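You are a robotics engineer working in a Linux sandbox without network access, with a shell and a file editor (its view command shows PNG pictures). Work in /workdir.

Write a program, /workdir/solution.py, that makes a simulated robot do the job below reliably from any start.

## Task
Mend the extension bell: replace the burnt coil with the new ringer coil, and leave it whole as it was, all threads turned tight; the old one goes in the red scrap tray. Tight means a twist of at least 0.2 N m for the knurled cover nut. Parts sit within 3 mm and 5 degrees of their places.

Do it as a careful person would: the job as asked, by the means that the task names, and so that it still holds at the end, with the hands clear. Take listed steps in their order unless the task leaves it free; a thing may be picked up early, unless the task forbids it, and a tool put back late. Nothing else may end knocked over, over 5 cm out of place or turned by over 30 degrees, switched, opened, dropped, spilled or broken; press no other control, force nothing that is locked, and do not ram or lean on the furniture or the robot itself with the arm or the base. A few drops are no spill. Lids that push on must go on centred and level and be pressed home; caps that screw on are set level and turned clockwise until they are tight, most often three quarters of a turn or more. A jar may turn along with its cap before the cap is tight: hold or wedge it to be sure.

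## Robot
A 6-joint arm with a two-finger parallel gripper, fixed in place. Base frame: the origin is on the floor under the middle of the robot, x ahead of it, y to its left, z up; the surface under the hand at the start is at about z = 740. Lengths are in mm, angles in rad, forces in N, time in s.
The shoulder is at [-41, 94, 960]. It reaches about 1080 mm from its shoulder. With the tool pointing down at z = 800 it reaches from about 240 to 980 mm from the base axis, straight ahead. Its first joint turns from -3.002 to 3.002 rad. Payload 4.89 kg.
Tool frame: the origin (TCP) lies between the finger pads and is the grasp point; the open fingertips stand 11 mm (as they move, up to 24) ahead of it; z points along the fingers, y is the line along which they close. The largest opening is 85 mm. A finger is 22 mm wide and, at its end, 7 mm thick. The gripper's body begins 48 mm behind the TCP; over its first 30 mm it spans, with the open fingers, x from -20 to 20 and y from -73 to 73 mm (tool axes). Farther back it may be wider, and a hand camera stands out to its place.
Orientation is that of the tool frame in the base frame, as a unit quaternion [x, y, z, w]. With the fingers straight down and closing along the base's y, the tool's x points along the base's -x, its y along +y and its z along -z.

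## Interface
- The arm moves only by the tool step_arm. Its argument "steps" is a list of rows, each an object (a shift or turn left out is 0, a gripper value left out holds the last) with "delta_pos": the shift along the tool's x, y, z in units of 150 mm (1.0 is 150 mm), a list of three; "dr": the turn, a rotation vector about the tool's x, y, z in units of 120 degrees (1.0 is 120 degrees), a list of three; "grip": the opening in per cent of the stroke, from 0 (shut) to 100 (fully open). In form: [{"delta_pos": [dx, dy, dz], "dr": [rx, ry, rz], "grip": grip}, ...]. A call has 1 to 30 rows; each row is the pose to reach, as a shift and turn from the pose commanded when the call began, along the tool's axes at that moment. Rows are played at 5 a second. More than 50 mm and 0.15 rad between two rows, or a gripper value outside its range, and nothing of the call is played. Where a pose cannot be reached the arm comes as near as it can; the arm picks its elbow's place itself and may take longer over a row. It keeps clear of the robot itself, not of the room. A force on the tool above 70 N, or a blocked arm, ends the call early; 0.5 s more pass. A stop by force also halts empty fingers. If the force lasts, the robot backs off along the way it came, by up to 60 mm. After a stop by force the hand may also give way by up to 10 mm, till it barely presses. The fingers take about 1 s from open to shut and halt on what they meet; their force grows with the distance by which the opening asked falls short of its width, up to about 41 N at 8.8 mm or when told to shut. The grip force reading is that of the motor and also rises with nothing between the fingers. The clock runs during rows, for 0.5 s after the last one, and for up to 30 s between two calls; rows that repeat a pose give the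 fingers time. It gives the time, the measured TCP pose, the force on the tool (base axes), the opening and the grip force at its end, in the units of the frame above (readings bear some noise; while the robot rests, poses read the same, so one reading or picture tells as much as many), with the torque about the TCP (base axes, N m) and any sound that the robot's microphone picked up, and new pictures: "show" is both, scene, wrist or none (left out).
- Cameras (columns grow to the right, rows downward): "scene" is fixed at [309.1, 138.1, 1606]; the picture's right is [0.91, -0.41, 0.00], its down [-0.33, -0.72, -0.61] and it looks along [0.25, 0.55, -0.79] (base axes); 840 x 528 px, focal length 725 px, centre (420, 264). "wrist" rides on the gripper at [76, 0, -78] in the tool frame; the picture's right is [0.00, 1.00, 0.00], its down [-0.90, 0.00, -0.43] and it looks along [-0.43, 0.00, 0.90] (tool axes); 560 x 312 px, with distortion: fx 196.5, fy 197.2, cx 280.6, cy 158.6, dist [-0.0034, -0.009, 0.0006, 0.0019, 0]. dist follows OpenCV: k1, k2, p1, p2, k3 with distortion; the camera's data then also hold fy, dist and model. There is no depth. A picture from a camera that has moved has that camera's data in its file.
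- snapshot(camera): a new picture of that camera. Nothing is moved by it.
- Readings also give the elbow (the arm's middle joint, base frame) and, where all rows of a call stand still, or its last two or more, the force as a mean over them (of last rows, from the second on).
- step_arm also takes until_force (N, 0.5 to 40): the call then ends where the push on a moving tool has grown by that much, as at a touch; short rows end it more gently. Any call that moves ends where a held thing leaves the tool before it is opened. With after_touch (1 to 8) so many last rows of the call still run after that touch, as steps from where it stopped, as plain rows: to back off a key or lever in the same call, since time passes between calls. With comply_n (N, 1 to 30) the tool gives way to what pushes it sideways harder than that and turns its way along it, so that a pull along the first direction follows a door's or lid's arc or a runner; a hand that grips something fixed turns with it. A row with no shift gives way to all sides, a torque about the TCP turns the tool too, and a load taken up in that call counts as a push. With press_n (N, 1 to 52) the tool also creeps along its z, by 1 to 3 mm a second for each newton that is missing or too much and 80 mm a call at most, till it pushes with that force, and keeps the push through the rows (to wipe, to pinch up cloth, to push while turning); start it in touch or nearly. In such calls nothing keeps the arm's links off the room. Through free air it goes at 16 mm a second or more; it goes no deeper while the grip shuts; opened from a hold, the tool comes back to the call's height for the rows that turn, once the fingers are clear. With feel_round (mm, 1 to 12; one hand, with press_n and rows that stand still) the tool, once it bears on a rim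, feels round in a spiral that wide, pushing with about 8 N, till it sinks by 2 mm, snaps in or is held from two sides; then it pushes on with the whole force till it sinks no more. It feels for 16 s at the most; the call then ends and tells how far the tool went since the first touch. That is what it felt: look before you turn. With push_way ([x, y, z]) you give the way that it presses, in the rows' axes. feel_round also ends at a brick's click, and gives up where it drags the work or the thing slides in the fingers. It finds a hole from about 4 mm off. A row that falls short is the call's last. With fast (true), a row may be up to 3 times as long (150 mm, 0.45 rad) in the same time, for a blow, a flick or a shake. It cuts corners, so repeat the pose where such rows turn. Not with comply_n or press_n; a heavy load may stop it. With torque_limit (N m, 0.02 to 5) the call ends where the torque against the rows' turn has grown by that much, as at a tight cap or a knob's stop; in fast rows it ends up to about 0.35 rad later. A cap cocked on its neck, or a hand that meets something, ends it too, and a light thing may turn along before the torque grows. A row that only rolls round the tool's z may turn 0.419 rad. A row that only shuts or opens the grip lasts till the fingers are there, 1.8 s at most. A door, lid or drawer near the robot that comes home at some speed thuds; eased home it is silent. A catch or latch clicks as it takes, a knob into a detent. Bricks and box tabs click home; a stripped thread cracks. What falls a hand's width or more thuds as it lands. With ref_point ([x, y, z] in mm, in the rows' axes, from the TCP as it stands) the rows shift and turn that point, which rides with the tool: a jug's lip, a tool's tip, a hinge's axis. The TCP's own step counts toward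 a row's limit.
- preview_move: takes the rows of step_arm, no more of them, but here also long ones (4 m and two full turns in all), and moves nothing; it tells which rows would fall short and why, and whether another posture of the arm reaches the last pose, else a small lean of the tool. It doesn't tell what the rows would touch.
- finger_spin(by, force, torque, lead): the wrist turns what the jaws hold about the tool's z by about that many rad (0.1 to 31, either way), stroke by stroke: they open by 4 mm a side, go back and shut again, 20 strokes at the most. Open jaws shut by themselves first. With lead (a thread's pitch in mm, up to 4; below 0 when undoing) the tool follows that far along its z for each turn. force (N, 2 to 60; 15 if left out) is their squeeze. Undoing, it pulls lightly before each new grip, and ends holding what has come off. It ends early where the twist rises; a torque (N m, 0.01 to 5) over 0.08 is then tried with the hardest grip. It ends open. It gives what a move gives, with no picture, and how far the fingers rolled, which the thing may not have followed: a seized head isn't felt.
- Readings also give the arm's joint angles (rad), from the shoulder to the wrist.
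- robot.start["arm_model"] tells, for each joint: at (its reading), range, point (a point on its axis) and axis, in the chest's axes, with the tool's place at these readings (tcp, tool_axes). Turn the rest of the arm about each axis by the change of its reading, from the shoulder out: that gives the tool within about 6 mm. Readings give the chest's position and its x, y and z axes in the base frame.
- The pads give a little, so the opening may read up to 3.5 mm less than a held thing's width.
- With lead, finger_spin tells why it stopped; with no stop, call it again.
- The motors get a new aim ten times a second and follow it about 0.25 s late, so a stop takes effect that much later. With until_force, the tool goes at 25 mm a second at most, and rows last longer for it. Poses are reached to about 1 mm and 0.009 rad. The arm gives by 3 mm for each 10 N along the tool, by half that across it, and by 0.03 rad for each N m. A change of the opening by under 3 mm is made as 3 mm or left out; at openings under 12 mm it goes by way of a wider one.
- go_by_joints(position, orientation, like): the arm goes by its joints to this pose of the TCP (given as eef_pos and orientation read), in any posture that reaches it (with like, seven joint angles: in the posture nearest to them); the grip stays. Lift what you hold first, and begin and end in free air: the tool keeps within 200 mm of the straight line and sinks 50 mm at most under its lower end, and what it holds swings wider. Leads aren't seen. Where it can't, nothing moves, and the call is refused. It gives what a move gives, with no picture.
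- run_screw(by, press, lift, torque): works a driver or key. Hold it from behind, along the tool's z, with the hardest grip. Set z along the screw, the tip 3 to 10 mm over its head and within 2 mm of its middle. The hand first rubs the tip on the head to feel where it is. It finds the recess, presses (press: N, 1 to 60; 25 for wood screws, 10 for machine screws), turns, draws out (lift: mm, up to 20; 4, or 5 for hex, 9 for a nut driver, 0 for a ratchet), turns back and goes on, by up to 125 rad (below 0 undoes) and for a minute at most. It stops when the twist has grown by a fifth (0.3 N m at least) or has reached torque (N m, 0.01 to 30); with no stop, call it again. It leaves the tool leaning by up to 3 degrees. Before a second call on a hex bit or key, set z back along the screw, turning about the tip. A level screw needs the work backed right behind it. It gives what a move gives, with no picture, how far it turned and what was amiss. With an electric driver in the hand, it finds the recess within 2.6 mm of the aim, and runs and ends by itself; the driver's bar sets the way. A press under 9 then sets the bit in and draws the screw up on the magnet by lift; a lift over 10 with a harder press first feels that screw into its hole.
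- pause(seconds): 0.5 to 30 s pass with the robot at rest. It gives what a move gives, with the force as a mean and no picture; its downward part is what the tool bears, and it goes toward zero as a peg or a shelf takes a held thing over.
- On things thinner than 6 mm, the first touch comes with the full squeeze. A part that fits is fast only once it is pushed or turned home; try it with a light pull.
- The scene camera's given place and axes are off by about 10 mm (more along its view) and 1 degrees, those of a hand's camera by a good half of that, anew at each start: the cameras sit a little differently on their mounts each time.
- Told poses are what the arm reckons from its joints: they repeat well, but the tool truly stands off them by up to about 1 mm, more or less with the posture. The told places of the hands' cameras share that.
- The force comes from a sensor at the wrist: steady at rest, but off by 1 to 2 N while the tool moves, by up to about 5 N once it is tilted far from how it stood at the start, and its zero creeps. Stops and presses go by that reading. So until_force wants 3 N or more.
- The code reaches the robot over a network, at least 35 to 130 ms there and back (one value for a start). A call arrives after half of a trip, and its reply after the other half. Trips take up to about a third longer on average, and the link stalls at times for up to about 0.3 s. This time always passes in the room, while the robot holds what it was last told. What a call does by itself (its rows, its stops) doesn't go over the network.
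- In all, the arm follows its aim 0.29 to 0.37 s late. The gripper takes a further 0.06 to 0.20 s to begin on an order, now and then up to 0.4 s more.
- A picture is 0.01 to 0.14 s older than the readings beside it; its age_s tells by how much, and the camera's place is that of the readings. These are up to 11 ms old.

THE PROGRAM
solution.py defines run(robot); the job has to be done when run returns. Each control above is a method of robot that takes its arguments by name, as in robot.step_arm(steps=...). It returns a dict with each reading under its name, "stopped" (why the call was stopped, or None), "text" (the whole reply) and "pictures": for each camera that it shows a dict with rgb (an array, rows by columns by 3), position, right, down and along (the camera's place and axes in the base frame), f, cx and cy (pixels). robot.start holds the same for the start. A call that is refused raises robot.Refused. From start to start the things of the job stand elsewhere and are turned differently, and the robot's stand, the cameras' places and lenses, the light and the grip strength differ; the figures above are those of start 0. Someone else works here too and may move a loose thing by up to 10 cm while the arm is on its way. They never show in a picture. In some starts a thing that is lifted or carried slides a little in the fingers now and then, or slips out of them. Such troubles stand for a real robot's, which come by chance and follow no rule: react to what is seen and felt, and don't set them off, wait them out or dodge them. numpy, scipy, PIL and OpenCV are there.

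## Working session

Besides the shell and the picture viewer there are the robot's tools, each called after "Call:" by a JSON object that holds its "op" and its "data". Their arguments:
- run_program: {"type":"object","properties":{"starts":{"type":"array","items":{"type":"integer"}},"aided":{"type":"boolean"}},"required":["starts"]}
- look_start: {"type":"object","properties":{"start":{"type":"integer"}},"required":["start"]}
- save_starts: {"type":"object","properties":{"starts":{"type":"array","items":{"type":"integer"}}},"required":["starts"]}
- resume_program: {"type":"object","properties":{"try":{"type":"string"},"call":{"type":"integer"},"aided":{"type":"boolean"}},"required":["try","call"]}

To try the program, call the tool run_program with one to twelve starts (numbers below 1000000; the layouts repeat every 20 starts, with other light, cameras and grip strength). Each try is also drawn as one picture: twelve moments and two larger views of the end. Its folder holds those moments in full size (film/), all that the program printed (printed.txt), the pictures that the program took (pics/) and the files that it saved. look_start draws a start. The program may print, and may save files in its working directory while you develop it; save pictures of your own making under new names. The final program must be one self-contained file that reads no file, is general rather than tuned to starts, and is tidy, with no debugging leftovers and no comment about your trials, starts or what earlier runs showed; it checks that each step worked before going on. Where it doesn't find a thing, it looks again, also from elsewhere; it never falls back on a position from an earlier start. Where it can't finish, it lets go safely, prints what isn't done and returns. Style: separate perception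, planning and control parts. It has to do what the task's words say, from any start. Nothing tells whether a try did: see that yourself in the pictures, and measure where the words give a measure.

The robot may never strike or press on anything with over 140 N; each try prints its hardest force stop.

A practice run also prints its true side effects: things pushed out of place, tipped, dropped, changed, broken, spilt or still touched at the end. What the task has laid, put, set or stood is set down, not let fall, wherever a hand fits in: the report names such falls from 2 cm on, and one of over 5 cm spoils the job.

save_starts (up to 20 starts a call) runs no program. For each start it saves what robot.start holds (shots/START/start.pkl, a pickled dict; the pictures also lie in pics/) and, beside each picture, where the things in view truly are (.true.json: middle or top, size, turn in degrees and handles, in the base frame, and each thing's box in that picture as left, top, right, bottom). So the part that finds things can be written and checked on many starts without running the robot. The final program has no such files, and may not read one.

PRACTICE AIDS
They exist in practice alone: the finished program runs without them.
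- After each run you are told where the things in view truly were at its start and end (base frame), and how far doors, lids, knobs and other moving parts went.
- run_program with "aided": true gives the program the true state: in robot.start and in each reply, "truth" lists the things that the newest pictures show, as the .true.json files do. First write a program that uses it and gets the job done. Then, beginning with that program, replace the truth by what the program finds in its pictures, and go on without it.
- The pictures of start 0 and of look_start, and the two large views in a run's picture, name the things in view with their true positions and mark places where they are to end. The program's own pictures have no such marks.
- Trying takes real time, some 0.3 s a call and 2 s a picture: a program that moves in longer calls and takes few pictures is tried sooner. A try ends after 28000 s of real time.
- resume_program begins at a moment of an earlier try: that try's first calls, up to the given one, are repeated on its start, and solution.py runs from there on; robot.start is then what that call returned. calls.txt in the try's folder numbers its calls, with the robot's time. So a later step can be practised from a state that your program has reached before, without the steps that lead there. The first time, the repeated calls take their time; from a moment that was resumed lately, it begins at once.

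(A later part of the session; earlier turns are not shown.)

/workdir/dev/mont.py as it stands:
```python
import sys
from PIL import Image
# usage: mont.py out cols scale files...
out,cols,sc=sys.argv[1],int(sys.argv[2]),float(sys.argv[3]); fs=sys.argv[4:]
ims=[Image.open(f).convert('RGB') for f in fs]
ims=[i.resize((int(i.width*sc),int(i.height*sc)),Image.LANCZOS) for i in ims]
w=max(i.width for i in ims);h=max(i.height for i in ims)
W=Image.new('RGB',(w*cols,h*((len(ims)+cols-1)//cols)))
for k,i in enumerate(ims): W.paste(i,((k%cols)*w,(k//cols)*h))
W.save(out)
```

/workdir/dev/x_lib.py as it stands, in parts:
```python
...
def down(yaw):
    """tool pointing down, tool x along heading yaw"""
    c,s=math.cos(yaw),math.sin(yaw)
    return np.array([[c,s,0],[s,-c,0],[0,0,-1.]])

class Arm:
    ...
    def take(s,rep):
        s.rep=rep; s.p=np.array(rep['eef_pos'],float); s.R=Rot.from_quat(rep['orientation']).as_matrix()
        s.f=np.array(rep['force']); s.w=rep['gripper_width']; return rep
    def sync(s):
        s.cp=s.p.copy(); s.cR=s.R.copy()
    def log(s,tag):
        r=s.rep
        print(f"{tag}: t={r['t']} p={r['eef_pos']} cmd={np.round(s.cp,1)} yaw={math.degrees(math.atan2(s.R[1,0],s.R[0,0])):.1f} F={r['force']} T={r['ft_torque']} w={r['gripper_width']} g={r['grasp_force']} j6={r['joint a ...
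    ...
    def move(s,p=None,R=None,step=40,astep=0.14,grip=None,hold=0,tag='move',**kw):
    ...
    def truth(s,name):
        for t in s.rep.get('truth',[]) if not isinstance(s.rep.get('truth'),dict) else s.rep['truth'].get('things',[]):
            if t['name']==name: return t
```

View /tmp/a.png

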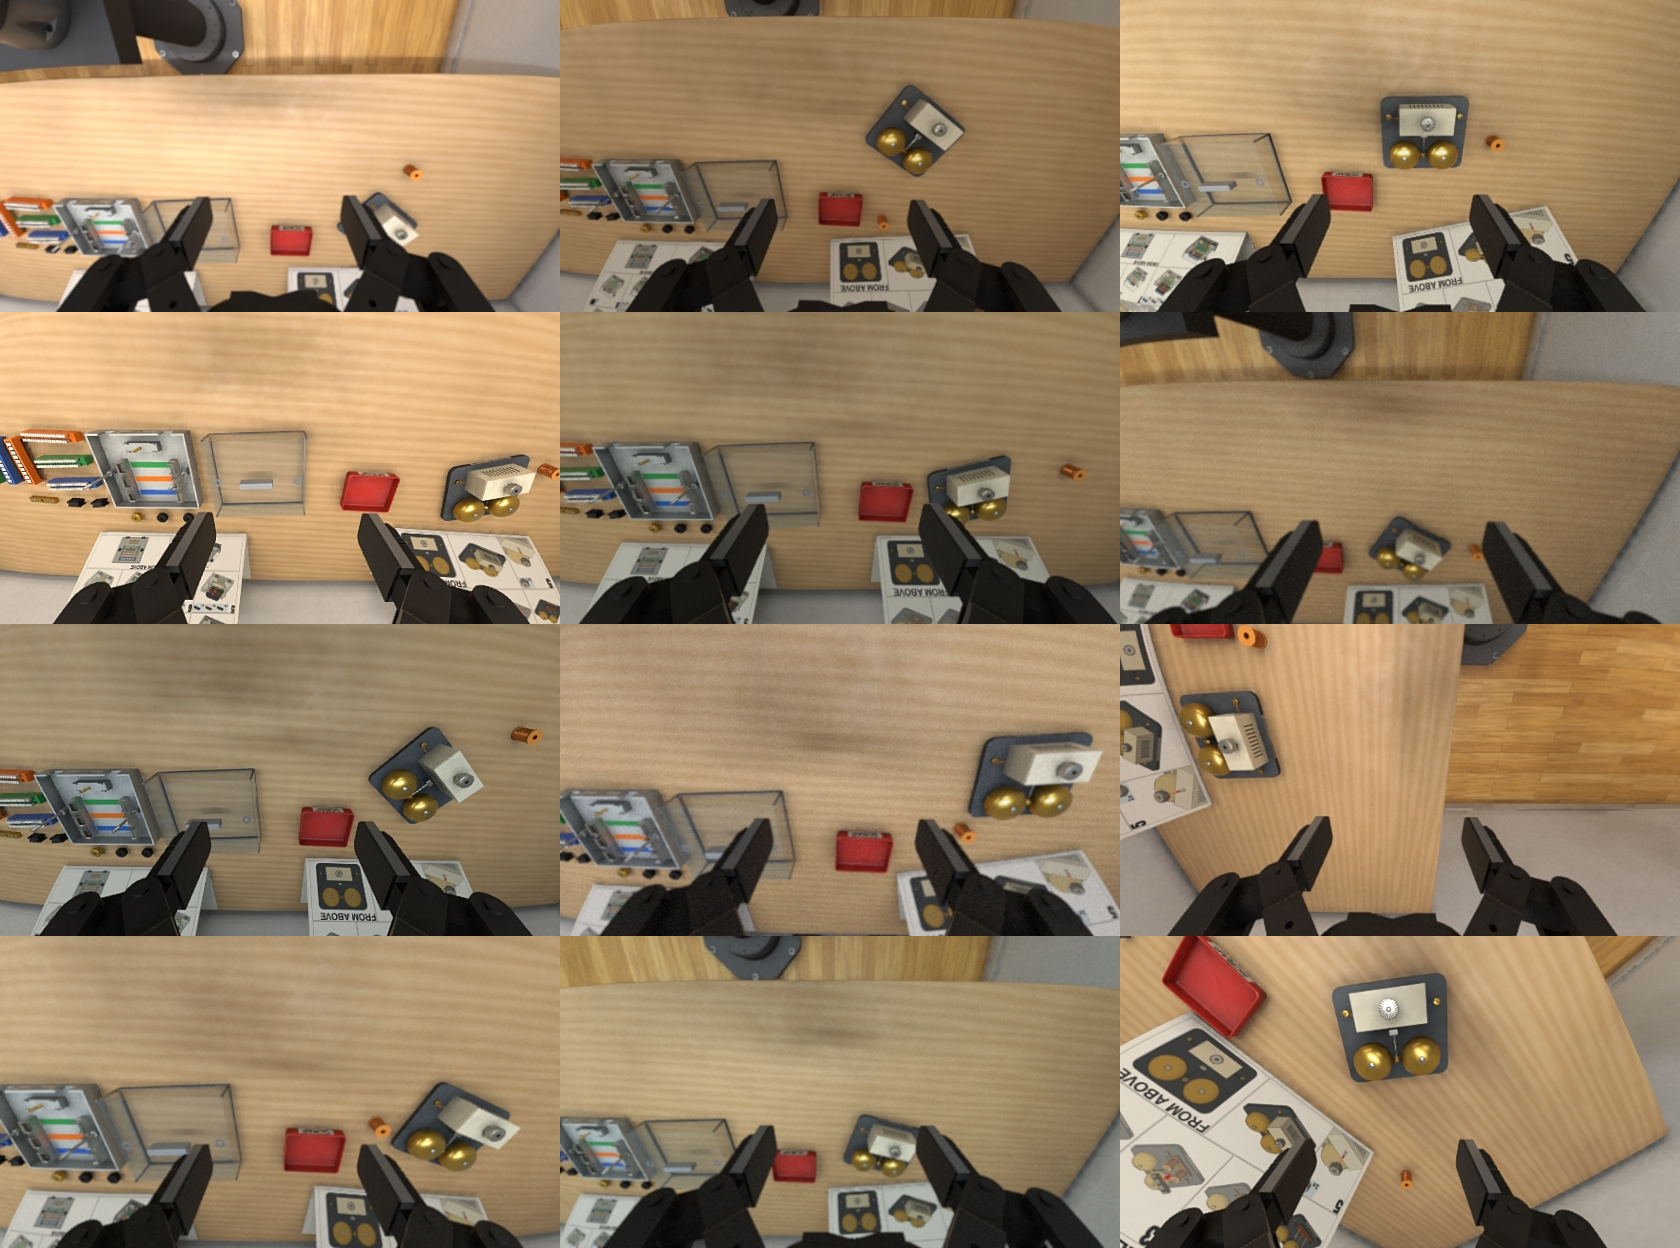

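```bash
cd /workdir/dev && df -h /workdir | tail -1 && cat > rec.py <<'EOF'


# ---- practice-only recorder ----
import pickle as _pk, zlib as _zl
class _Rec:
    def __init__(s,robot):
        s._r=robot; s.start=robot.start; s.Refused=robot.Refused; s.log=[('start',{},robot.start)]
    def __getattr__(s,name):
        f=getattr(s._r,name)
        def g(**kw):
            rep=f(**kw); s.log.append((name,kw,rep)); return rep
        return g
_run=run
def run(robot):
    r=_Rec(robot)
    try: _run(r)
    finally:
        open('log.pkl','wb').write(_pk.dumps(r.log))
EOF
cat > e4.py <<'EOF'
def rolls(a,ang,dz,grip=None,**kw):
    n=max(1,math.ceil(abs(ang)/0.4))
    poses=[(a.cp+[0,0,dz*k/n],a.cR@Rot.from_rotvec([0,0,ang*k/n]).as_matrix()) for k in range(1,n+1)]
    rows=[{'delta_pos':[0,0,-dz*k/n/150],'dr':[0,0,ang*k/n/(2*math.pi/3)]} for k in range(1,n+1)]
    a.take(a.r.step_arm(steps=rows,**kw)); a.cp,a.cR=poses[-1]
    if a.rep['stopped']: a.sync()
    a.log('roll')
def run(robot):
    a=Arm(robot)
    nut=np.array(a.truth('knurled cover nut')['centre']); yaw=math.radians(a.truth('bell base')['yaw'])
    base=np.array(a.truth('bell base')['centre'])
    H=down(yaw)
    a.move(base+[0,0,200],down(yaw-math.pi/2),show='wrist',hold=1)
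    for h,z in ((-1.57,150),(-1.57,70),(-3.14,70),(-2.3,100),(-0.8,100),(0,100),(0,60)):
        c=(base+nut)/2; c[2]=810+z
        a.move(c,down(yaw+h),show='wrist',hold=1)
    for d in ([1,0,0],[0,1,0],[-2,0,0],[0,-2,0],[1,1,0],[0,0,-2]):
        a.move(a.cp+d,show='wrist',hold=1)
    a.move(nut+[0,0,30],H,show='wrist',hold=1,grip=48)
    a.move(nut+[0,0,8],step=3,until_force=4,tag='touch',show='wrist')
    a.move(a.cp+[0,0,4],hold=1)
    for k in range(10):
        rolls(a,2.85-a.rep['joint angles'][-1],0)
        a.move(grip=0,tag='shut')
        rolls(a,-5.7,0.9,show='wrist'); print(a.truth('knurled cover nut'),a.truth('bell base'))
        if k>=5:
            a.move(a.cp+[0,0,2],hold=2,tag='pull',show='wrist'); print(a.truth('knurled cover nut'))
            if a.f[2]>-2.5: break
            a.move(a.cp+[0,0,-2])
        a.move(grip=48,tag='open')
    a.move(a.cp+[0,0,15],step=3,until_force=8,show='wrist'); print(a.truth('knurled cover nut'))
EOF
cat x_lib.py e4.py rec.py > ../solution.py
```

```text
/dev/vda        252G  1.5G   80G   2% /
```

Call:
{"op": "run_program", "data": {"starts": [2,9], "aided": true}}

```text
start 2: the program ran to its end; ended at 105 s after 48 calls; force stops 0; side effects: bell nut is still touched; picture: runs/005_start2/film.png
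truly, at the start (base frame, mm): bell base middle [488.0, 512.0, 777.0], turned -89.0 degrees; ringer coil middle [504.0, 668.0, 756.0], turned 22.0 degrees; coil cover middle [447.0, 512.0, 777.0], turned -89.0 degrees; knurled cover nut middle [447.0, 512.0, 810.0], turned -89.0 degrees; red scrap tray top [635.0, 335.0, 744.0], turned -93.0 degrees; scrap tray middle [635.0, 335.0, 752.0], turned -93.0 degrees
truly, at the end (base frame, mm): bell base middle [488.0, 512.0, 777.0], turned -89.0 degrees; ringer coil middle [504.0, 668.0, 756.0], turned 22.0 degrees; coil cover middle [447.0, 512.0, 777.0], turned -89.0 degrees; knurled cover nut middle [447.0, 512.0, 833.0], turned 36.0 degrees; red scrap tray top [635.0, 335.0, 744.0], turned -93.0 degrees; scrap tray middle [635.0, 335.0, 752.0], turned -93.0 degrees; bell leaflet middle [830.0, 669.0, 873.0], turned -75.0 degrees
5, 0.05, -0.01] w=41.2 g=0.1 j6=2.852 stop=None
shut: t=85.1 p=[447.5, 511.9, 832.7] cmd=[447.3 512.  832.6] yaw=57.4 F=[0.2, -0.2, 0.1] T=[0.03, 0.09, -0.01] w=25.1 g=45.5 j6=2.852 stop=None
roll: t=88.8 p=[447.4, 511.9, 833.5] cmd=[447.3 512.  833.5] yaw=24.2 F=[0.1, -0.2, 0.3] T=[0.02, 0.03, -0.01] w=25.1 g=45.4 j6=-2.854 stop=None
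{'name': 'knurled cover nut', 'centre': [447.0, 512.0, 815.0], 'size': [26.0, 26.0, 16.0], 'yaw': 69.0, 'tilt': 0, 'foot_top_z': [807.0, 823.0]} {'name': 'bell base', 'centre': [488.0, 512.0, 777.0], 'size': [180.0, 160.0, 74.0], 'yaw': -89.0, 'tilt': 0, 'foot_top_z': [740.0, 814.0]}
pull: t=90.2 p=[447.4, 511.9, 833.6] cmd=[447.3 512.  835.5] yaw=24.2 F=[0.0, -0.2, -5.9] T=[0.03, -0.02, 0.02] w=25.1 g=45.7 j6=-2.854 stop=None
{'name': 'knurled cover nut', 'centre': [447.0, 512.0, 815.0], 'size': [26.0, 26.0, 16.0], 'yaw': 69.0, 'tilt': 0, 'foot_top_z': [807.0, 823.0]}
move: t=91.2 p=[447.4, 511.9, 833.5] cmd=[447.3 512.  833.5] yaw=24.2 F=[-0.6, -0.7, -0.1] T=[-0.01, 0.01, 0.01] w=25.1 g=45.7 j6=-2.854 stop=None
open: t=92.5 p=[447.4, 512.0, 833.6] cmd=[447.3 512.  833.5] yaw=24.2 F=[0.1, 0.0, 0.1] T=[-0.01, 0.01, 0.01] w=41.2 g=0.1 j6=-2.854 stop=None
roll: t=96.2 p=[447.6, 511.9, 833.7] cmd=[447.3 512.  833.5] yaw=57.5 F=[-0.3, 0.2, 0.0] T=[-0.04, -0.04, 0.0] w=41.2 g=0.1 j6=2.85 stop=None
shut: t=97.8 p=[447.5, 512.0, 833.8] cmd=[447.3 512.  833.5] yaw=57.4 F=[-0.8, 0.5, 0.1] T=[0.0, 0.05, -0.01] w=25.1 g=45.7 j6=2.85 stop=None
roll: t=101.5 p=[447.3, 512.0, 834.4] cmd=[447.3 512.  834.4] yaw=23.9 F=[-0.1, -0.1, -0.3] T=[0.01, -0.03, 0.01] w=25.1 g=45.5 j6=-2.847 stop=None
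{'name': 'knurled cover nut', 'centre': [447.0, 512.0, 816.0], 'size': [26.0, 26.0, 16.0], 'yaw': 36.0, 'tilt': 0, 'foot_top_z': [808.0, 824.0]} {'name': 'bell base', 'centre': [488.0, 512.0, 777.0], 'size': [180.0, 160.0, 74.0], 'yaw': -89.0, 'tilt': 0, 'foot_top_z': [740.0, 814.0]}
pull: t=102.9 p=[447.5, 512.1, 836.4] cmd=[447.3 512.  836.4] yaw=23.9 F=[0.2, 0.0, -0.9] T=[-0.01, 0.02, 0.0] w=25.1 g=46.1 j6=-2.845 stop=None
{'name': 'knurled cover nut', 'centre': [447.0, 512.0, 818.0], 'size': [26.0, 26.0, 16.0], 'yaw': 36.0, 'tilt': 0, 'foot_top_z': [810.0, 826.0]}
move: t=104.6 p=[446.9, 511.8, 851.3] cmd=[447.3 512.  851.4] yaw=23.9 F=[0.1, 0.4, -1.0] T=[-0.07, 0.01, 0.0] w=25.1 g=46.3 j6=-2.845 stop=None
{'name': 'knurled cover nut', 'centre': [447.0, 512.0, 833.0], 'size': [26.0, 26.0, 16.0], 'yaw': 36.0, 'tilt': 0, 'foot_top_z': [825.0, 841.0]}

start 9: the program ran to its end; ended at 102 s after 48 calls; force stops 0; side effects: bell nut is still touched; picture: runs/005_start9/film.png
truly, at the start (base frame, mm): bell base middle [586.0, 609.0, 777.0], turned -113.0 degrees; ringer coil middle [572.0, 460.0, 756.0], turned -11.0 degrees; coil cover middle [548.0, 625.0, 777.0], turned -113.0 degrees; knurled cover nut middle [548.0, 625.0, 810.0], turned -113.0 degrees; red scrap tray top [635.0, 335.0, 744.0], turned -93.0 degrees; scrap tray middle [635.0, 335.0, 752.0], turned -93.0 degrees; case cover middle [585.0, 70.0, 778.0], turned -88.0 degrees
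truly, at the end (base frame, mm): bell base middle [586.0, 609.0, 777.0], turned -113.0 degrees; ringer coil middle [572.0, 460.0, 756.0], turned -11.0 degrees; coil cover middle [548.0, 625.0, 777.0], turned -113.0 degrees; knurled cover nut middle [548.0, 625.0, 833.0], turned 13.0 degrees; red scrap tray top [635.0, 335.0, 744.0], turned -93.0 degrees; bell leaflet middle [865.0, 545.0, 873.0], turned -96.0 degrees; scrap tray middle [635.0, 335.0, 752.0], turned -93.0 degrees
0, 0.08, -0.01] w=40.9 g=0.1 j6=2.852 stop=None
shut: t=83.1 p=[548.0, 624.7, 832.5] cmd=[548.3 624.9 832.9] yaw=58.9 F=[1.6, -0.6, 0.0] T=[-0.01, 0.06, -0.01] w=25.7 g=49.1 j6=2.85 stop=None
roll: t=86.8 p=[547.9, 624.7, 833.4] cmd=[548.3 624.9 833.8] yaw=25.5 F=[0.4, -0.4, -0.6] T=[0.04, 0.05, -0.02] w=25.7 g=49.2 j6=-2.848 stop=None
{'name': 'knurled cover nut', 'centre': [548.0, 625.0, 815.0], 'size': [26.0, 26.0, 16.0], 'yaw': 47.0, 'tilt': 0, 'foot_top_z': [807.0, 823.0]} {'name': 'bell base', 'centre': [586.0, 609.0, 777.0], 'size': [180.0, 160.0, 74.0], 'yaw': -113.0, 'tilt': 0, 'foot_top_z': [740.0, 814.0]}
pull: t=88.0 p=[547.9, 624.7, 833.4] cmd=[548.3 624.9 835.8] yaw=25.5 F=[0.4, -0.7, -5.9] T=[0.1, 0.02, 0.04] w=25.7 g=48.8 j6=-2.85 stop=None
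{'name': 'knurled cover nut', 'centre': [548.0, 625.0, 815.0], 'size': [26.0, 26.0, 16.0], 'yaw': 47.0, 'tilt': 0, 'foot_top_z': [807.0, 823.0]}
move: t=88.9 p=[547.9, 624.7, 833.4] cmd=[548.3 624.9 833.8] yaw=25.5 F=[-0.2, -1.2, -0.8] T=[0.07, 0.07, 0.03] w=25.7 g=48.5 j6=-2.85 stop=None
open: t=90.2 p=[548.2, 624.6, 833.7] cmd=[548.3 624.9 833.8] yaw=25.5 F=[0.5, 0.0, -0.5] T=[0.02, 0.05, 0.0] w=41.2 g=0.0 j6=-2.85 stop=None
roll: t=93.8 p=[548.2, 624.4, 833.6] cmd=[548.3 624.9 833.8] yaw=58.6 F=[0.0, -0.9, 0.0] T=[0.13, -0.02, -0.01] w=41.2 g=0.2 j6=2.857 stop=None
shut: t=95.3 p=[548.2, 624.5, 833.7] cmd=[548.3 624.9 833.8] yaw=58.7 F=[0.0, -0.5, 0.2] T=[0.09, 0.01, -0.02] w=25.1 g=49.1 j6=2.855 stop=None
roll: t=99.1 p=[548.1, 624.6, 834.2] cmd=[548.3 624.9 834.7] yaw=25.4 F=[0.1, -0.1, -0.3] T=[0.03, -0.01, 0.01] w=25.1 g=48.8 j6=-2.847 stop=None
{'name': 'knurled cover nut', 'centre': [548.0, 625.0, 816.0], 'size': [26.0, 26.0, 16.0], 'yaw': 13.0, 'tilt': 0, 'foot_top_z': [808.0, 824.0]} {'name': 'bell base', 'centre': [586.0, 609.0, 777.0], 'size': [180.0, 160.0, 74.0], 'yaw': -113.0, 'tilt': 0, 'foot_top_z': [740.0, 814.0]}
pull: t=100.4 p=[548.2, 624.7, 836.2] cmd=[548.3 624.9 836.7] yaw=25.3 F=[0.4, -0.2, -1.0] T=[0.02, 0.04, 0.0] w=25.1 g=48.6 j6=-2.847 stop=None
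{'name': 'knurled cover nut', 'centre': [548.0, 625.0, 818.0], 'size': [26.0, 26.0, 16.0], 'yaw': 13.0, 'tilt': 0, 'foot_top_z': [810.0, 826.0]}
move: t=102.0 p=[547.8, 624.4, 851.0] cmd=[548.3 624.9 851.7] yaw=25.3 F=[0.6, -0.3, -0.4] T=[0.03, 0.08, -0.03] w=25.1 g=48.6 j6=-2.847 stop=None
{'name': 'knurled cover nut', 'centre': [548.0, 625.0, 833.0], 'size': [26.0, 26.0, 16.0], 'yaw': 13.0, 'tilt': 0, 'foot_top_z': [825.0, 841.0]}
```

```bash
cd /workdir; ls -la runs/005_start9; grep -v "^{" runs/005_start9/printed.txt | cut -c1-190 | head -32
```

```text
total 16724
drwxr-xr-x 4 agent agent     4096 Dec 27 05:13 .
drwxr-xr-x 7 agent agent     4096 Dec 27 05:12 ..
-rw-r--r-- 1 agent agent      901 Jan  1  1970 calls.txt
drwxr-xr-x 2 agent agent     4096 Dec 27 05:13 film
-rw-r--r-- 1 agent agent  1464462 Jan  1  1970 film.png
-rw-r--r-- 1 agent agent 15615757 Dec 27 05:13 log.pkl
drwxr-xr-x 2 agent agent     4096 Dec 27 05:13 pics
-rw-r--r-- 1 agent agent     9502 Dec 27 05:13 printed.txt
-rw-r--r-- 1 agent agent     4270 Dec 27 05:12 solution.py
move: t=2.9 p=[585.5, 609.0, 976.8] cmd=[586. 609. 977.] yaw=157.0 F=[0.3, -0.3, -1.0] T=[0.02, 0.02, -0.02] w=85.2 g=0.1 j6=1.093 stop=None
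move: t=4.0 p=[566.9, 617.1, 959.7] cmd=[567. 617. 960.] yaw=157.0 F=[0.0, 0.1, -0.9] T=[0.0, -0.02, 0.01] w=85.2 g=0.1 j6=1.115 stop=None
move: t=5.2 p=[567.2, 617.4, 880.3] cmd=[567. 617. 880.] yaw=157.0 F=[0.0, -0.2, -0.4] T=[0.02, -0.03, 0.01] w=85.2 g=0.1 j6=1.115 stop=None
move: t=8.5 p=[567.4, 617.3, 879.8] cmd=[567. 617. 880.] yaw=67.0 F=[-0.1, 0.0, -0.2] T=[0.0, -0.05, 0.0] w=85.2 g=0.0 j6=2.684 stop=None
move: t=10.8 p=[567.3, 617.2, 909.8] cmd=[567. 617. 910.] yaw=115.2 F=[0.2, -0.3, -0.5] T=[0.04, 0.02, -0.01] w=85.2 g=0.0 j6=1.848 stop=None
move: t=14.1 p=[567.3, 617.2, 909.7] cmd=[567. 617. 910.] yaw=-159.0 F=[0.0, 0.1, -1.2] T=[-0.02, -0.03, 0.0] w=85.2 g=0.0 j6=0.347 stop=None
move: t=16.1 p=[567.2, 617.4, 909.7] cmd=[567. 617. 910.] yaw=-113.0 F=[-0.4, -0.5, -0.2] T=[0.07, -0.08, 0.0] w=85.2 g=0.1 j6=-0.454 stop=None
move: t=17.2 p=[567.1, 617.1, 870.1] cmd=[567. 617. 870.] yaw=-113.1 F=[0.1, 0.1, -0.2] T=[-0.02, 0.0, 0.01] w=85.2 g=0.1 j6=-0.452 stop=None
move: t=18.3 p=[568.4, 616.9, 870.2] cmd=[568. 617. 870.] yaw=-113.1 F=[0.2, -0.5, -0.4] T=[0.08, 0.01, 0.01] w=85.2 g=0.0 j6=-0.454 stop=None
move: t=19.4 p=[567.7, 617.6, 870.0] cmd=[568. 618. 870.] yaw=-113.1 F=[0.1, -0.6, -0.4] T=[0.09, -0.02, 0.01] w=85.2 g=0.0 j6=-0.452 stop=None
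move: t=20.5 p=[566.4, 617.9, 870.2] cmd=[566. 618. 870.] yaw=-113.1 F=[-0.1, -0.5, -0.5] T=[0.07, -0.03, 0.02] w=85.2 g=0.0 j6=-0.452 stop=None
move: t=21.8 p=[566.1, 615.9, 870.2] cmd=[566. 616. 870.] yaw=-113.1 F=[-0.1, -0.3, -0.6] T=[0.05, -0.01, 0.0] w=85.2 g=0.0 j6=-0.452 stop=None
move: t=22.9 p=[567.0, 616.9, 869.9] cmd=[567. 617. 870.] yaw=-113.1 F=[-0.7, -0.2, -0.5] T=[0.02, -0.12, -0.01] w=85.2 g=0.1 j6=-0.452 stop=None
move: t=23.9 p=[567.0, 616.7, 867.7] cmd=[567. 617. 868.] yaw=-113.1 F=[0.0, 0.0, 0.0] T=[0.0, -0.02, 0.0] w=85.2 g=0.1 j6=-0.452 stop=None
move: t=25.6 p=[548.3, 624.9, 840.4] cmd=[548. 625. 840.] yaw=-113.1 F=[0.5, -0.2, -0.4] T=[0.02, 0.07, 0.0] w=40.9 g=0.1 j6=-0.429 stop=None
touch: t=27.8 p=[548.3, 624.9, 824.4] cmd=[548.3 624.9 824.4] yaw=-113.1 F=[-0.2, 0.0, 0.8] T=[0.0, -0.05, 0.0] w=40.9 g=0.2 j6=-0.429 stop=stopped in row 8: the force on the tool changed by
move: t=28.9 p=[548.5, 625.1, 828.3] cmd=[548.3 624.9 828.4] yaw=-113.1 F=[0.3, -0.1, -0.8] T=[0.0, 0.02, -0.01] w=40.9 g=0.0 j6=-0.429 stop=None
roll: t=31.4 p=[548.4, 624.9, 827.9] cmd=[548.3 624.9 828.4] yaw=59.0 F=[0.3, -0.1, -0.1] T=[0.0, 0.03, 0.01] w=40.9 g=0.1 j6=2.848 stop=None
shut: t=32.9 p=[548.2, 625.1, 828.0] cmd=[548.3 624.9 828.4] yaw=59.1 F=[0.4, -0.6, -0.1] T=[0.09, 0.08, -0.03] w=25.7 g=49.1 j6=2.848 stop=None
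roll: t=36.5 p=[548.2, 624.8, 828.8] cmd=[548.3 624.9 829.3] yaw=25.7 F=[-0.3, -0.5, -1.0] T=[0.12, -0.09, -0.03] w=25.7 g=49.1 j6=-2.852 stop=None
open: t=37.8 p=[548.2, 624.8, 828.8] cmd=[548.3 624.9 829.3] yaw=25.7 F=[-0.2, -1.1, -1.3] T=[0.14, -0.06, 0.0] w=40.3 g=0.0 j6=-2.854 stop=None
roll: t=41.5 p=[548.4, 624.7, 829.0] cmd=[548.3 624.9 829.3] yaw=58.8 F=[-0.2, -0.6, -0.2] T=[0.07, -0.06, -0.01] w=40.3 g=0.2 j6=2.852 stop=None
shut: t=42.9 p=[548.1, 624.8, 829.0] cmd=[548.3 624.9 829.3] yaw=58.8 F=[-1.0, 0.1, -0.1] T=[0.03, -0.05, -0.02] w=26.0 g=48.6 j6=2.852 stop=None
roll: t=46.6 p=[548.3, 624.8, 830.1] cmd=[548.3 624.9 830.2] yaw=25.5 F=[-0.6, -0.2, -0.3] T=[0.05, -0.12, -0.04] w=26.0 g=48.5 j6=-2.848 stop=None
open: t=47.7 p=[548.3, 624.8, 830.1] cmd=[548.3 624.9 830.2] yaw=25.5 F=[-0.5, -0.4, -0.4] T=[0.05, -0.08, -0.01] w=40.3 g=0.1 j6=-2.848 stop=None
roll: t=51.4 p=[548.2, 625.1, 829.9] cmd=[548.3 624.9 830.2] yaw=58.9 F=[0.6, -0.1, -0.2] T=[0.02, 0.07, 0.0] w=40.9 g=0.1 j6=2.852 stop=None
shut: t=52.8 p=[548.2, 624.9, 829.8] cmd=[548.3 624.9 830.2] yaw=58.9 F=[0.7, -0.5, -0.1] T=[0.08, 0.06, -0.02] w=26.0 g=48.7 j6=2.852 stop=None
roll: t=56.5 p=[548.2, 624.7, 830.6] cmd=[548.3 624.9 831.1] yaw=25.7 F=[0.5, 0.6, 0.1] T=[-0.04, 0.04, -0.01] w=26.0 g=48.3 j6=-2.852 stop=None
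open: t=57.8 p=[548.2, 624.7, 830.6] cmd=[548.3 624.9 831.1] yaw=25.7 F=[0.4, 0.1, 0.3] T=[-0.01, 0.05, 0.01] w=40.3 g=0.0 j6=-2.852 stop=None
roll: t=61.5 p=[548.5, 624.6, 830.9] cmd=[548.3 624.9 831.1] yaw=58.9 F=[-0.2, -0.9, 0.0] T=[0.13, -0.04, -0.02] w=40.3 g=0.1 j6=2.852 stop=None
shut: t=62.9 p=[548.2, 624.8, 831.1] cmd=[548.3 624.9 831.1] yaw=59.0 F=[-1.6, 0.2, 0.4] T=[0.11, -0.04, -0.01] w=26.0 g=49.1 j6=2.848 stop=None
roll: t=66.6 p=[548.3, 624.5, 831.9] cmd=[548.3 624.9 832. ] yaw=25.7 F=[0.1, 0.5, -0.3] T=[-0.02, -0.02, -0.03] w=26.0 g=48.3 j6=-2.852 stop=None
```

```bash
cd /workdir/dev && cat > e5.py <<'EOF'
def rolls(a,ang,dz,grip=None,per=0.4,**kw):
    n=max(1,math.ceil(abs(ang)/per))
    poses=[(a.cp+[0,0,dz*k/n],a.cR@Rot.from_rotvec([0,0,ang*k/n]).as_matrix()) for k in range(1,n+1)]
    rows=[{'delta_pos':[0,0,-dz*k/n/150],'dr':[0,0,ang*k/n/(2*math.pi/3)]} for k in range(1,n+1)]
    a.take(a.r.step_arm(steps=rows,**kw)); a.cp,a.cR=poses[-1]
    if a.rep['stopped']: a.sync()
    a.log('roll')
def tr(a,*names):
    for t in a.rep['truth']:
        if t['name'] in names: print('   ',t['name'],t.get('centre'),t['yaw'],t.get('tilt'))
def Z(p,z): return np.array([p[0],p[1],z],float)
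def run(robot):
    a=Arm(robot)
    nut=np.array(a.truth('knurled cover nut')['centre']); yaw=math.radians(a.truth('bell base')['yaw'])
    base=np.array(a.truth('bell base')['centre']); new=np.array(a.truth('ringer coil')['centre']); tray=np.array(a.truth('red scrap tray')['top'])
    ex=np.array([math.cos(yaw),math.sin(yaw),0]); ey=np.array([-ex[1],ex[0],0])
    H=down(yaw)
    a.move(base+[0,0,200],down(yaw-math.pi/2),show='wrist',hold=1)
    for h,z in ((-1.57,150),(-1.57,70),(-3.14,70),(-0.8,100),(0,100),(0,60)):
        c=(base+nut)/2; c[2]=810+z
        a.move(c,down(yaw+h),show='wrist',hold=1)
    a.move(nut+[0,0,30],H,show='wrist',hold=1,grip=48)
    a.move(nut+[0,0,8],step=3,until_force=4,tag='touch',show='wrist')
    a.move(Z(nut,a.cp[2]+3),hold=1)
    for k in range(10):
        rolls(a,2.85-a.rep['joint angles'][-1],0)
        a.move(grip=0,tag='shut')
        rolls(a,-5.7,0.9)
        if k>=6:
            a.move(a.cp+[0,0,2],hold=2,tag='pull')
            if a.f[2]>-2.5: break
            a.move(a.cp+[0,0,-2])
        a.move(grip=48,tag='open')
    a.move(a.cp+[0,0,15],step=3,until_force=8,show='wrist'); tr(a,'knurled cover nut')
    pn=nut-ey*95+ex*90; pc=nut-ey*100-ex*30; py=nut-ey*0+ex*150
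    if np.linalg.norm(py[:2]-new[:2])<90: py=nut-ex*150
    def put(p,zc,name,grip,f=4):
        a.move(Z(p,a.cp[2]),H,show='wrist'); a.move(Z(p,zc+8),show='wrist')
        a.move(Z(p,zc-5),step=2,until_force=f,tag='put '+name,show='wrist'); tr(a,name)
        a.move(grip=grip); a.move(Z(p,zc+45),show='wrist',hold=1); tr(a,name)
    def pick(p,z,name,grip,up):
        a.move(Z(p,max(a.cp[2],870)),H,grip=grip,show='wrist',hold=1); a.move(Z(p,z+40),show='wrist',hold=1)
        a.move(Z(p,z),step=10,until_force=6,hold=1); a.move(grip=0,show='wrist',tag='grip '+name); tr(a,name,'bell base')
        a.move(Z(p,z+up),step=8,until_force=10,show='wrist',tag='lift'); tr(a,name,'bell base')
    def fit(p,z,top,name,grip):
        a.move(Z(p,top+30),H); a.move(Z(p,top+30),show='wrist',hold=1); a.move(Z(p,top+4),show='wrist',hold=1); tr(a,name)
        a.move(Z(p,z-3),step=3,until_force=4,tag='fit '+name,show='wrist'); tr(a,name,'bell base')
        if a.p[2]>z+2:
            a.take(robot.step_arm(steps=[{}]*3,press_n=8,feel_round=3,show='wrist')); a.sync(); a.log('feel'); print(a.rep['text'][-300:]); tr(a,name,'bell base')
            a.move(Z(a.cp,z-3),step=3,until_force=4,tag='fit2 '+name,show='wrist'); tr(a,name,'bell base')
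        if grip:
            a.move(grip=grip); a.move(Z(p,860),show='wrist',hold=1); tr(a,name)
    put(pn,765,'knurled cover nut',48)
    a.move(Z(a.cp,870))
    pick(nut,802,'coil cover',80,75); put(pc,789,'coil cover',80); a.move(Z(a.cp,870))
    pick(nut,813.5,'yoke bar',42,40); burnt=np.array(a.truth('burnt coil')['centre']); put(py,765.5,'yoke bar',42); a.move(Z(a.cp,870))
    pick(burnt,792,'burnt coil',52,65); put(tray,780,'burnt coil',52); a.move(Z(a.cp,870))
    pick(new,776,'ringer coil',60,90)
    fit(burnt,792,792+40,'ringer coil',52)
    pick(py,765.5,'yoke bar',42,100); fit(nut,813.5,813.5+26,'yoke bar',42)
    pick(pc,789,'coil cover',80,90); fit(nut,802,802+50,'coil cover',80)
    pick(pn,765,'knurled cover nut',48,100); fit(nut,833,839,'knurled cover nut',0)
    a.move(a.cp+[0,0,-1.0],tag='preload')
    for k in range(10):
        rolls(a,2.85-a.rep['joint angles'][-1],-(2.85-a.rep['joint angles'][-1])/6.283,per=0.2,torque_limit=0.12,show='wrist'); tr(a,'knurled cover nut','bell base')
        if a.rep['stopped']: break
        a.move(grip=48); rolls(a,-5.7,0); a.move(grip=0)
    for k in range(6):
        rolls(a,0.1,0,per=0.05,show='wrist'); tr(a,'knurled cover nut','bell base')
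        if abs(a.rep['ft_torque'][2])>0.33: break
    a.move(grip=48); a.move(Z(a.cp,900),show='both')
EOF
cat x_lib.py e5.py rec.py > ../solution.py
```

```text
(no output)
```

Call:
{"op": "run_program", "data": {"starts": [9], "aided": true}}

```text
start 9: the program crashed; ended at 128 s after 61 calls; force stops 0; side effects: none; picture: runs/006_start9/film.png
truly, at the start (base frame, mm): bell base middle [586.0, 609.0, 777.0], turned -113.0 degrees; ringer coil middle [572.0, 460.0, 756.0], turned -11.0 degrees; coil cover middle [548.0, 625.0, 777.0], turned -113.0 degrees; knurled cover nut middle [548.0, 625.0, 810.0], turned -113.0 degrees; red scrap tray top [635.0, 335.0, 744.0], turned -93.0 degrees; scrap tray middle [635.0, 335.0, 752.0], turned -93.0 degrees; case cover middle [585.0, 70.0, 778.0], turned -88.0 degrees
truly, at the end (base frame, mm): bell base middle [586.0, 609.0, 777.0], turned -113.0 degrees; ringer coil middle [572.0, 460.0, 756.0], turned -11.0 degrees; yoke bar middle [548.0, 625.0, 792.0], turned -113.0 degrees; coil cover middle [547.0, 625.0, 792.0], turned -111.0 degrees; knurled cover nut middle [425.0, 579.0, 748.0], turned -126.0 degrees; bell leaflet middle [865.0, 545.0, 873.0], turned -96.0 degrees; scrap tray middle [635.0, 335.0, 752.0], turned -93.0 degrees
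13.3 F=[0.3, 0.3, -0.6] T=[-0.03, 0.02, 0.0] w=0.0 g=25.4 j6=-0.295 stop=None
put coil cover: t=117.7 p=[467.8, 691.9, 783.2] cmd=[467.7 691.7 784. ] yaw=-113.3 F=[0.9, -0.1, 0.5] T=[0.02, 0.11, 0.0] w=0.0 g=25.0 j6=-0.295 stop=None
    coil cover [549.0, 624.0, 792.0] -111.0 12
move: t=119.6 p=[467.8, 691.9, 783.3] cmd=[467.7 691.7 784. ] yaw=-112.8 F=[0.4, -0.7, 0.3] T=[0.1, 0.06, 0.01] w=68.5 g=0.0 j6=-0.3 stop=None
move: t=120.9 p=[467.4, 691.5, 833.7] cmd=[467.7 691.7 834. ] yaw=-112.8 F=[0.5, 0.1, -0.8] T=[-0.02, 0.06, -0.02] w=68.5 g=0.1 j6=-0.3 stop=None
    coil cover [549.0, 624.0, 792.0] -111.0 12
move: t=121.8 p=[467.6, 691.6, 869.9] cmd=[467.7 691.7 870. ] yaw=-112.8 F=[0.2, -0.3, 0.1] T=[0.05, 0.02, -0.02] w=68.5 g=0.1 j6=-0.3 stop=None
move: t=123.2 p=[548.1, 624.6, 869.8] cmd=[548. 625. 870.] yaw=-112.8 F=[-0.3, -0.4, -0.1] T=[0.04, -0.03, -0.01] w=35.6 g=0.1 j6=-0.433 stop=None
move: t=124.3 p=[548.2, 624.9, 853.0] cmd=[548.  625.  853.5] yaw=-112.8 F=[0.5, -0.2, -0.6] T=[0.0, 0.04, 0.03] w=35.6 g=0.0 j6=-0.433 stop=None
move: t=125.9 p=[548.0, 624.6, 839.8] cmd=[548.  624.6 839.8] yaw=-112.8 F=[0.1, -0.4, 0.5] T=[0.0, 0.01, 0.01] w=35.6 g=0.1 j6=-0.433 stop=stopped in row 3: the force on the tool changed by as much as was asked; the commanded pose now lies on the row's line, as far along as the tool got
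grip yoke bar: t=127.4 p=[548.2, 624.8, 840.8] cmd=[548.  624.6 839.8] yaw=-112.8 F=[0.3, 0.4, 2.9] T=[-0.03, 0.02, 0.0] w=0.0 g=38.8 j6=-0.433 stop=None
    bell base [586.0, 609.0, 777.0] -113.0 0
lift: t=128.4 p=[547.8, 624.9, 853.4] cmd=[547.8 624.9 853.4] yaw=-112.8 F=[-0.2, 0.1, 0.1] T=[-0.03, -0.04, -0.03] w=0.0 g=39.4 j6=-0.433 stop=stopped in row 2: the held thing left the tool; the commanded pose is now the measured one
    bell base [586.0, 609.0, 777.0] -113.0 0
    yoke bar [548.0, 625.0, 792.0] -113.0 0
Traceback (most recent call last):
  File "solution.py", line 130, in run
    try: _run(r)
         ~~~~^^^
  File "solution.py", line 99, in run
    pick(nut,813.5,'yoke bar',42,40); burnt=np.array(a.truth('burnt coil')['centre']); put(py,765.5,'yoke bar',42); a.move(Z(a.cp,870))
                                                     ~~~~~~~~~~~~~~~~~~~~~^^^^^^^^^^
TypeError: 'NoneType' object is not subscriptable
```

```bash
cd /workdir; cut -c1-250 runs/006_start9/printed.txt | sed -n '36,64p'; ls runs/006_start9/pics/*wrist.png | wc -l;  python3 dev/mont.py /tmp/a.png 3 1 $(ls runs/006_start9/pics/*wrist.png | sed -n '11,22p')
```

```text
shut: t=85.4 p=[548.0, 624.8, 833.2] cmd=[548.  625.  832.8] yaw=59.3 F=[-0.6, 0.6, -0.1] T=[-0.04, -0.05, -0.02] w=25.1 g=48.9 j6=2.845 stop=None
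roll: t=89.0 p=[548.0, 624.4, 833.8] cmd=[548.  625.  833.7] yaw=25.7 F=[-0.3, 0.1, -0.3] T=[0.01, -0.08, -0.02] w=25.1 g=48.6 j6=-2.852 stop=None
pull: t=90.3 p=[548.0, 624.5, 835.5] cmd=[548.  625.  835.7] yaw=25.5 F=[-0.3, 0.3, -0.7] T=[-0.02, -0.06, -0.02] w=25.1 g=49.2 j6=-2.85 stop=None
move: t=92.0 p=[548.4, 624.5, 850.4] cmd=[548.  625.  850.7] yaw=25.5 F=[0.0, -0.3, -1.2] T=[0.06, -0.02, -0.01] w=25.1 g=48.8 j6=-2.85 stop=None
    knurled cover nut [548.0, 625.0, 833.0] 12.0 0
move: t=96.3 p=[425.1, 578.9, 850.2] cmd=[425.4 579.3 850.7] yaw=-112.8 F=[0.8, 0.4, -0.6] T=[-0.04, 0.12, -0.01] w=25.1 g=49.0 j6=-0.36 stop=None
move: t=97.4 p=[425.6, 579.0, 772.1] cmd=[425.4 579.3 773. ] yaw=-112.8 F=[0.1, -0.4, -1.8] T=[0.06, 0.0, -0.01] w=25.1 g=48.5 j6=-0.361 stop=None
put knurled cover nut: t=99.2 p=[425.4, 579.0, 765.8] cmd=[425.4 579.  765.8] yaw=-112.8 F=[0.8, -0.5, 0.1] T=[0.05, 0.1, 0.03] w=25.1 g=48.8 j6=-0.361 stop=stopped in row 6: the force on the tool changed by as much as was asked; the commanded pose n
    knurled cover nut [426.0, 579.0, 748.0] -127.0 0
move: t=100.5 p=[425.4, 579.0, 765.8] cmd=[425.4 579.  765.8] yaw=-112.8 F=[0.8, 0.0, 0.2] T=[0.0, 0.1, 0.03] w=40.9 g=0.0 j6=-0.361 stop=None
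move: t=101.7 p=[425.3, 579.2, 810.1] cmd=[425.4 579.3 810. ] yaw=-112.8 F=[-0.3, -0.5, 0.0] T=[0.05, -0.07, -0.01] w=40.9 g=0.0 j6=-0.361 stop=None
    knurled cover nut [425.0, 579.0, 748.0] -126.0 0
move: t=102.8 p=[425.6, 579.3, 870.0] cmd=[425.4 579.3 870. ] yaw=-112.8 F=[-0.3, -0.1, 0.2] T=[0.02, -0.03, -0.01] w=41.2 g=0.1 j6=-0.361 stop=None
move: t=104.5 p=[548.6, 624.2, 869.7] cmd=[548. 625. 870.] yaw=-113.3 F=[-0.2, 0.2, 0.2] T=[-0.05, -0.06, -0.02] w=67.9 g=0.0 j6=-0.428 stop=None
move: t=105.6 p=[548.3, 624.0, 841.8] cmd=[548. 625. 842.] yaw=-113.3 F=[0.4, -0.6, -0.4] T=[0.09, 0.03, 0.0] w=67.9 g=0.1 j6=-0.428 stop=None
move: t=108.0 p=[548.8, 624.4, 801.8] cmd=[548. 625. 802.] yaw=-113.3 F=[0.0, -0.2, 0.5] T=[0.03, -0.01, 0.01] w=67.9 g=0.1 j6=-0.428 stop=None
grip coil cover: t=110.1 p=[548.7, 624.4, 802.0] cmd=[548. 625. 802.] yaw=-113.3 F=[0.1, -0.5, 0.6] T=[0.03, 0.02, 0.03] w=49.9 g=47.7 j6=-0.428 stop=None
    bell base [586.0, 609.0, 777.0] -113.0 0
    coil cover [549.0, 625.0, 778.0] -113.0 0
lift: t=113.1 p=[548.7, 624.5, 866.4] cmd=[548.7 624.5 866.4] yaw=-113.3 F=[-0.4, 0.1, -0.1] T=[-0.04, -0.07, -0.01] w=30.1 g=0.4 j6=-0.428 stop=stopped in row 9: the held thing left the tool; the commanded pose is now the measured one
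    bell base [586.0, 609.0, 777.0] -113.0 0
    coil cover [549.0, 624.0, 792.0] -111.0 12
move: t=114.6 p=[467.3, 691.8, 866.1] cmd=[467.7 691.7 866.4] yaw=-113.3 F=[0.5, -0.6, -0.8] T=[0.08, 0.04, 0.0] w=0.0 g=25.7 j6=-0.295 stop=None
move: t=115.7 p=[467.6, 692.0, 797.0] cmd=[467.7 691.7 797. ] yaw=-113.3 F=[0.3, 0.3, -0.6] T=[-0.03, 0.02, 0.0] w=0.0 g=25.4 j6=-0.295 stop=None
put coil cover: t=117.7 p=[467.8, 691.9, 783.2] cmd=[467.7 691.7 784. ] yaw=-113.3 F=[0.9, -0.1, 0.5] T=[0.02, 0.11, 0.0] w=0.0 g=25.0 j6=-0.295 stop=None
    coil cover [549.0, 624.0, 792.0] -111.0 12
move: t=119.6 p=[467.8, 691.9, 783.3] cmd=[467.7 691.7 784. ] yaw=-112.8 F=[0.4, -0.7, 0.3] T=[0.1, 0.06, 0.01] w=68.5 g=0.0 j6=-0.3 stop=None
move: t=120.9 p=[467.4, 691.5, 833.7] cmd=[467.7 691.7 834. ] yaw=-112.8 F=[0.5, 0.1, -0.8] T=[-0.02, 0.06, -0.02] w=68.5 g=0.1 j6=-0.3 stop=None
    coil cover [549.0, 624.0, 792.0] -111.0 12
27
```

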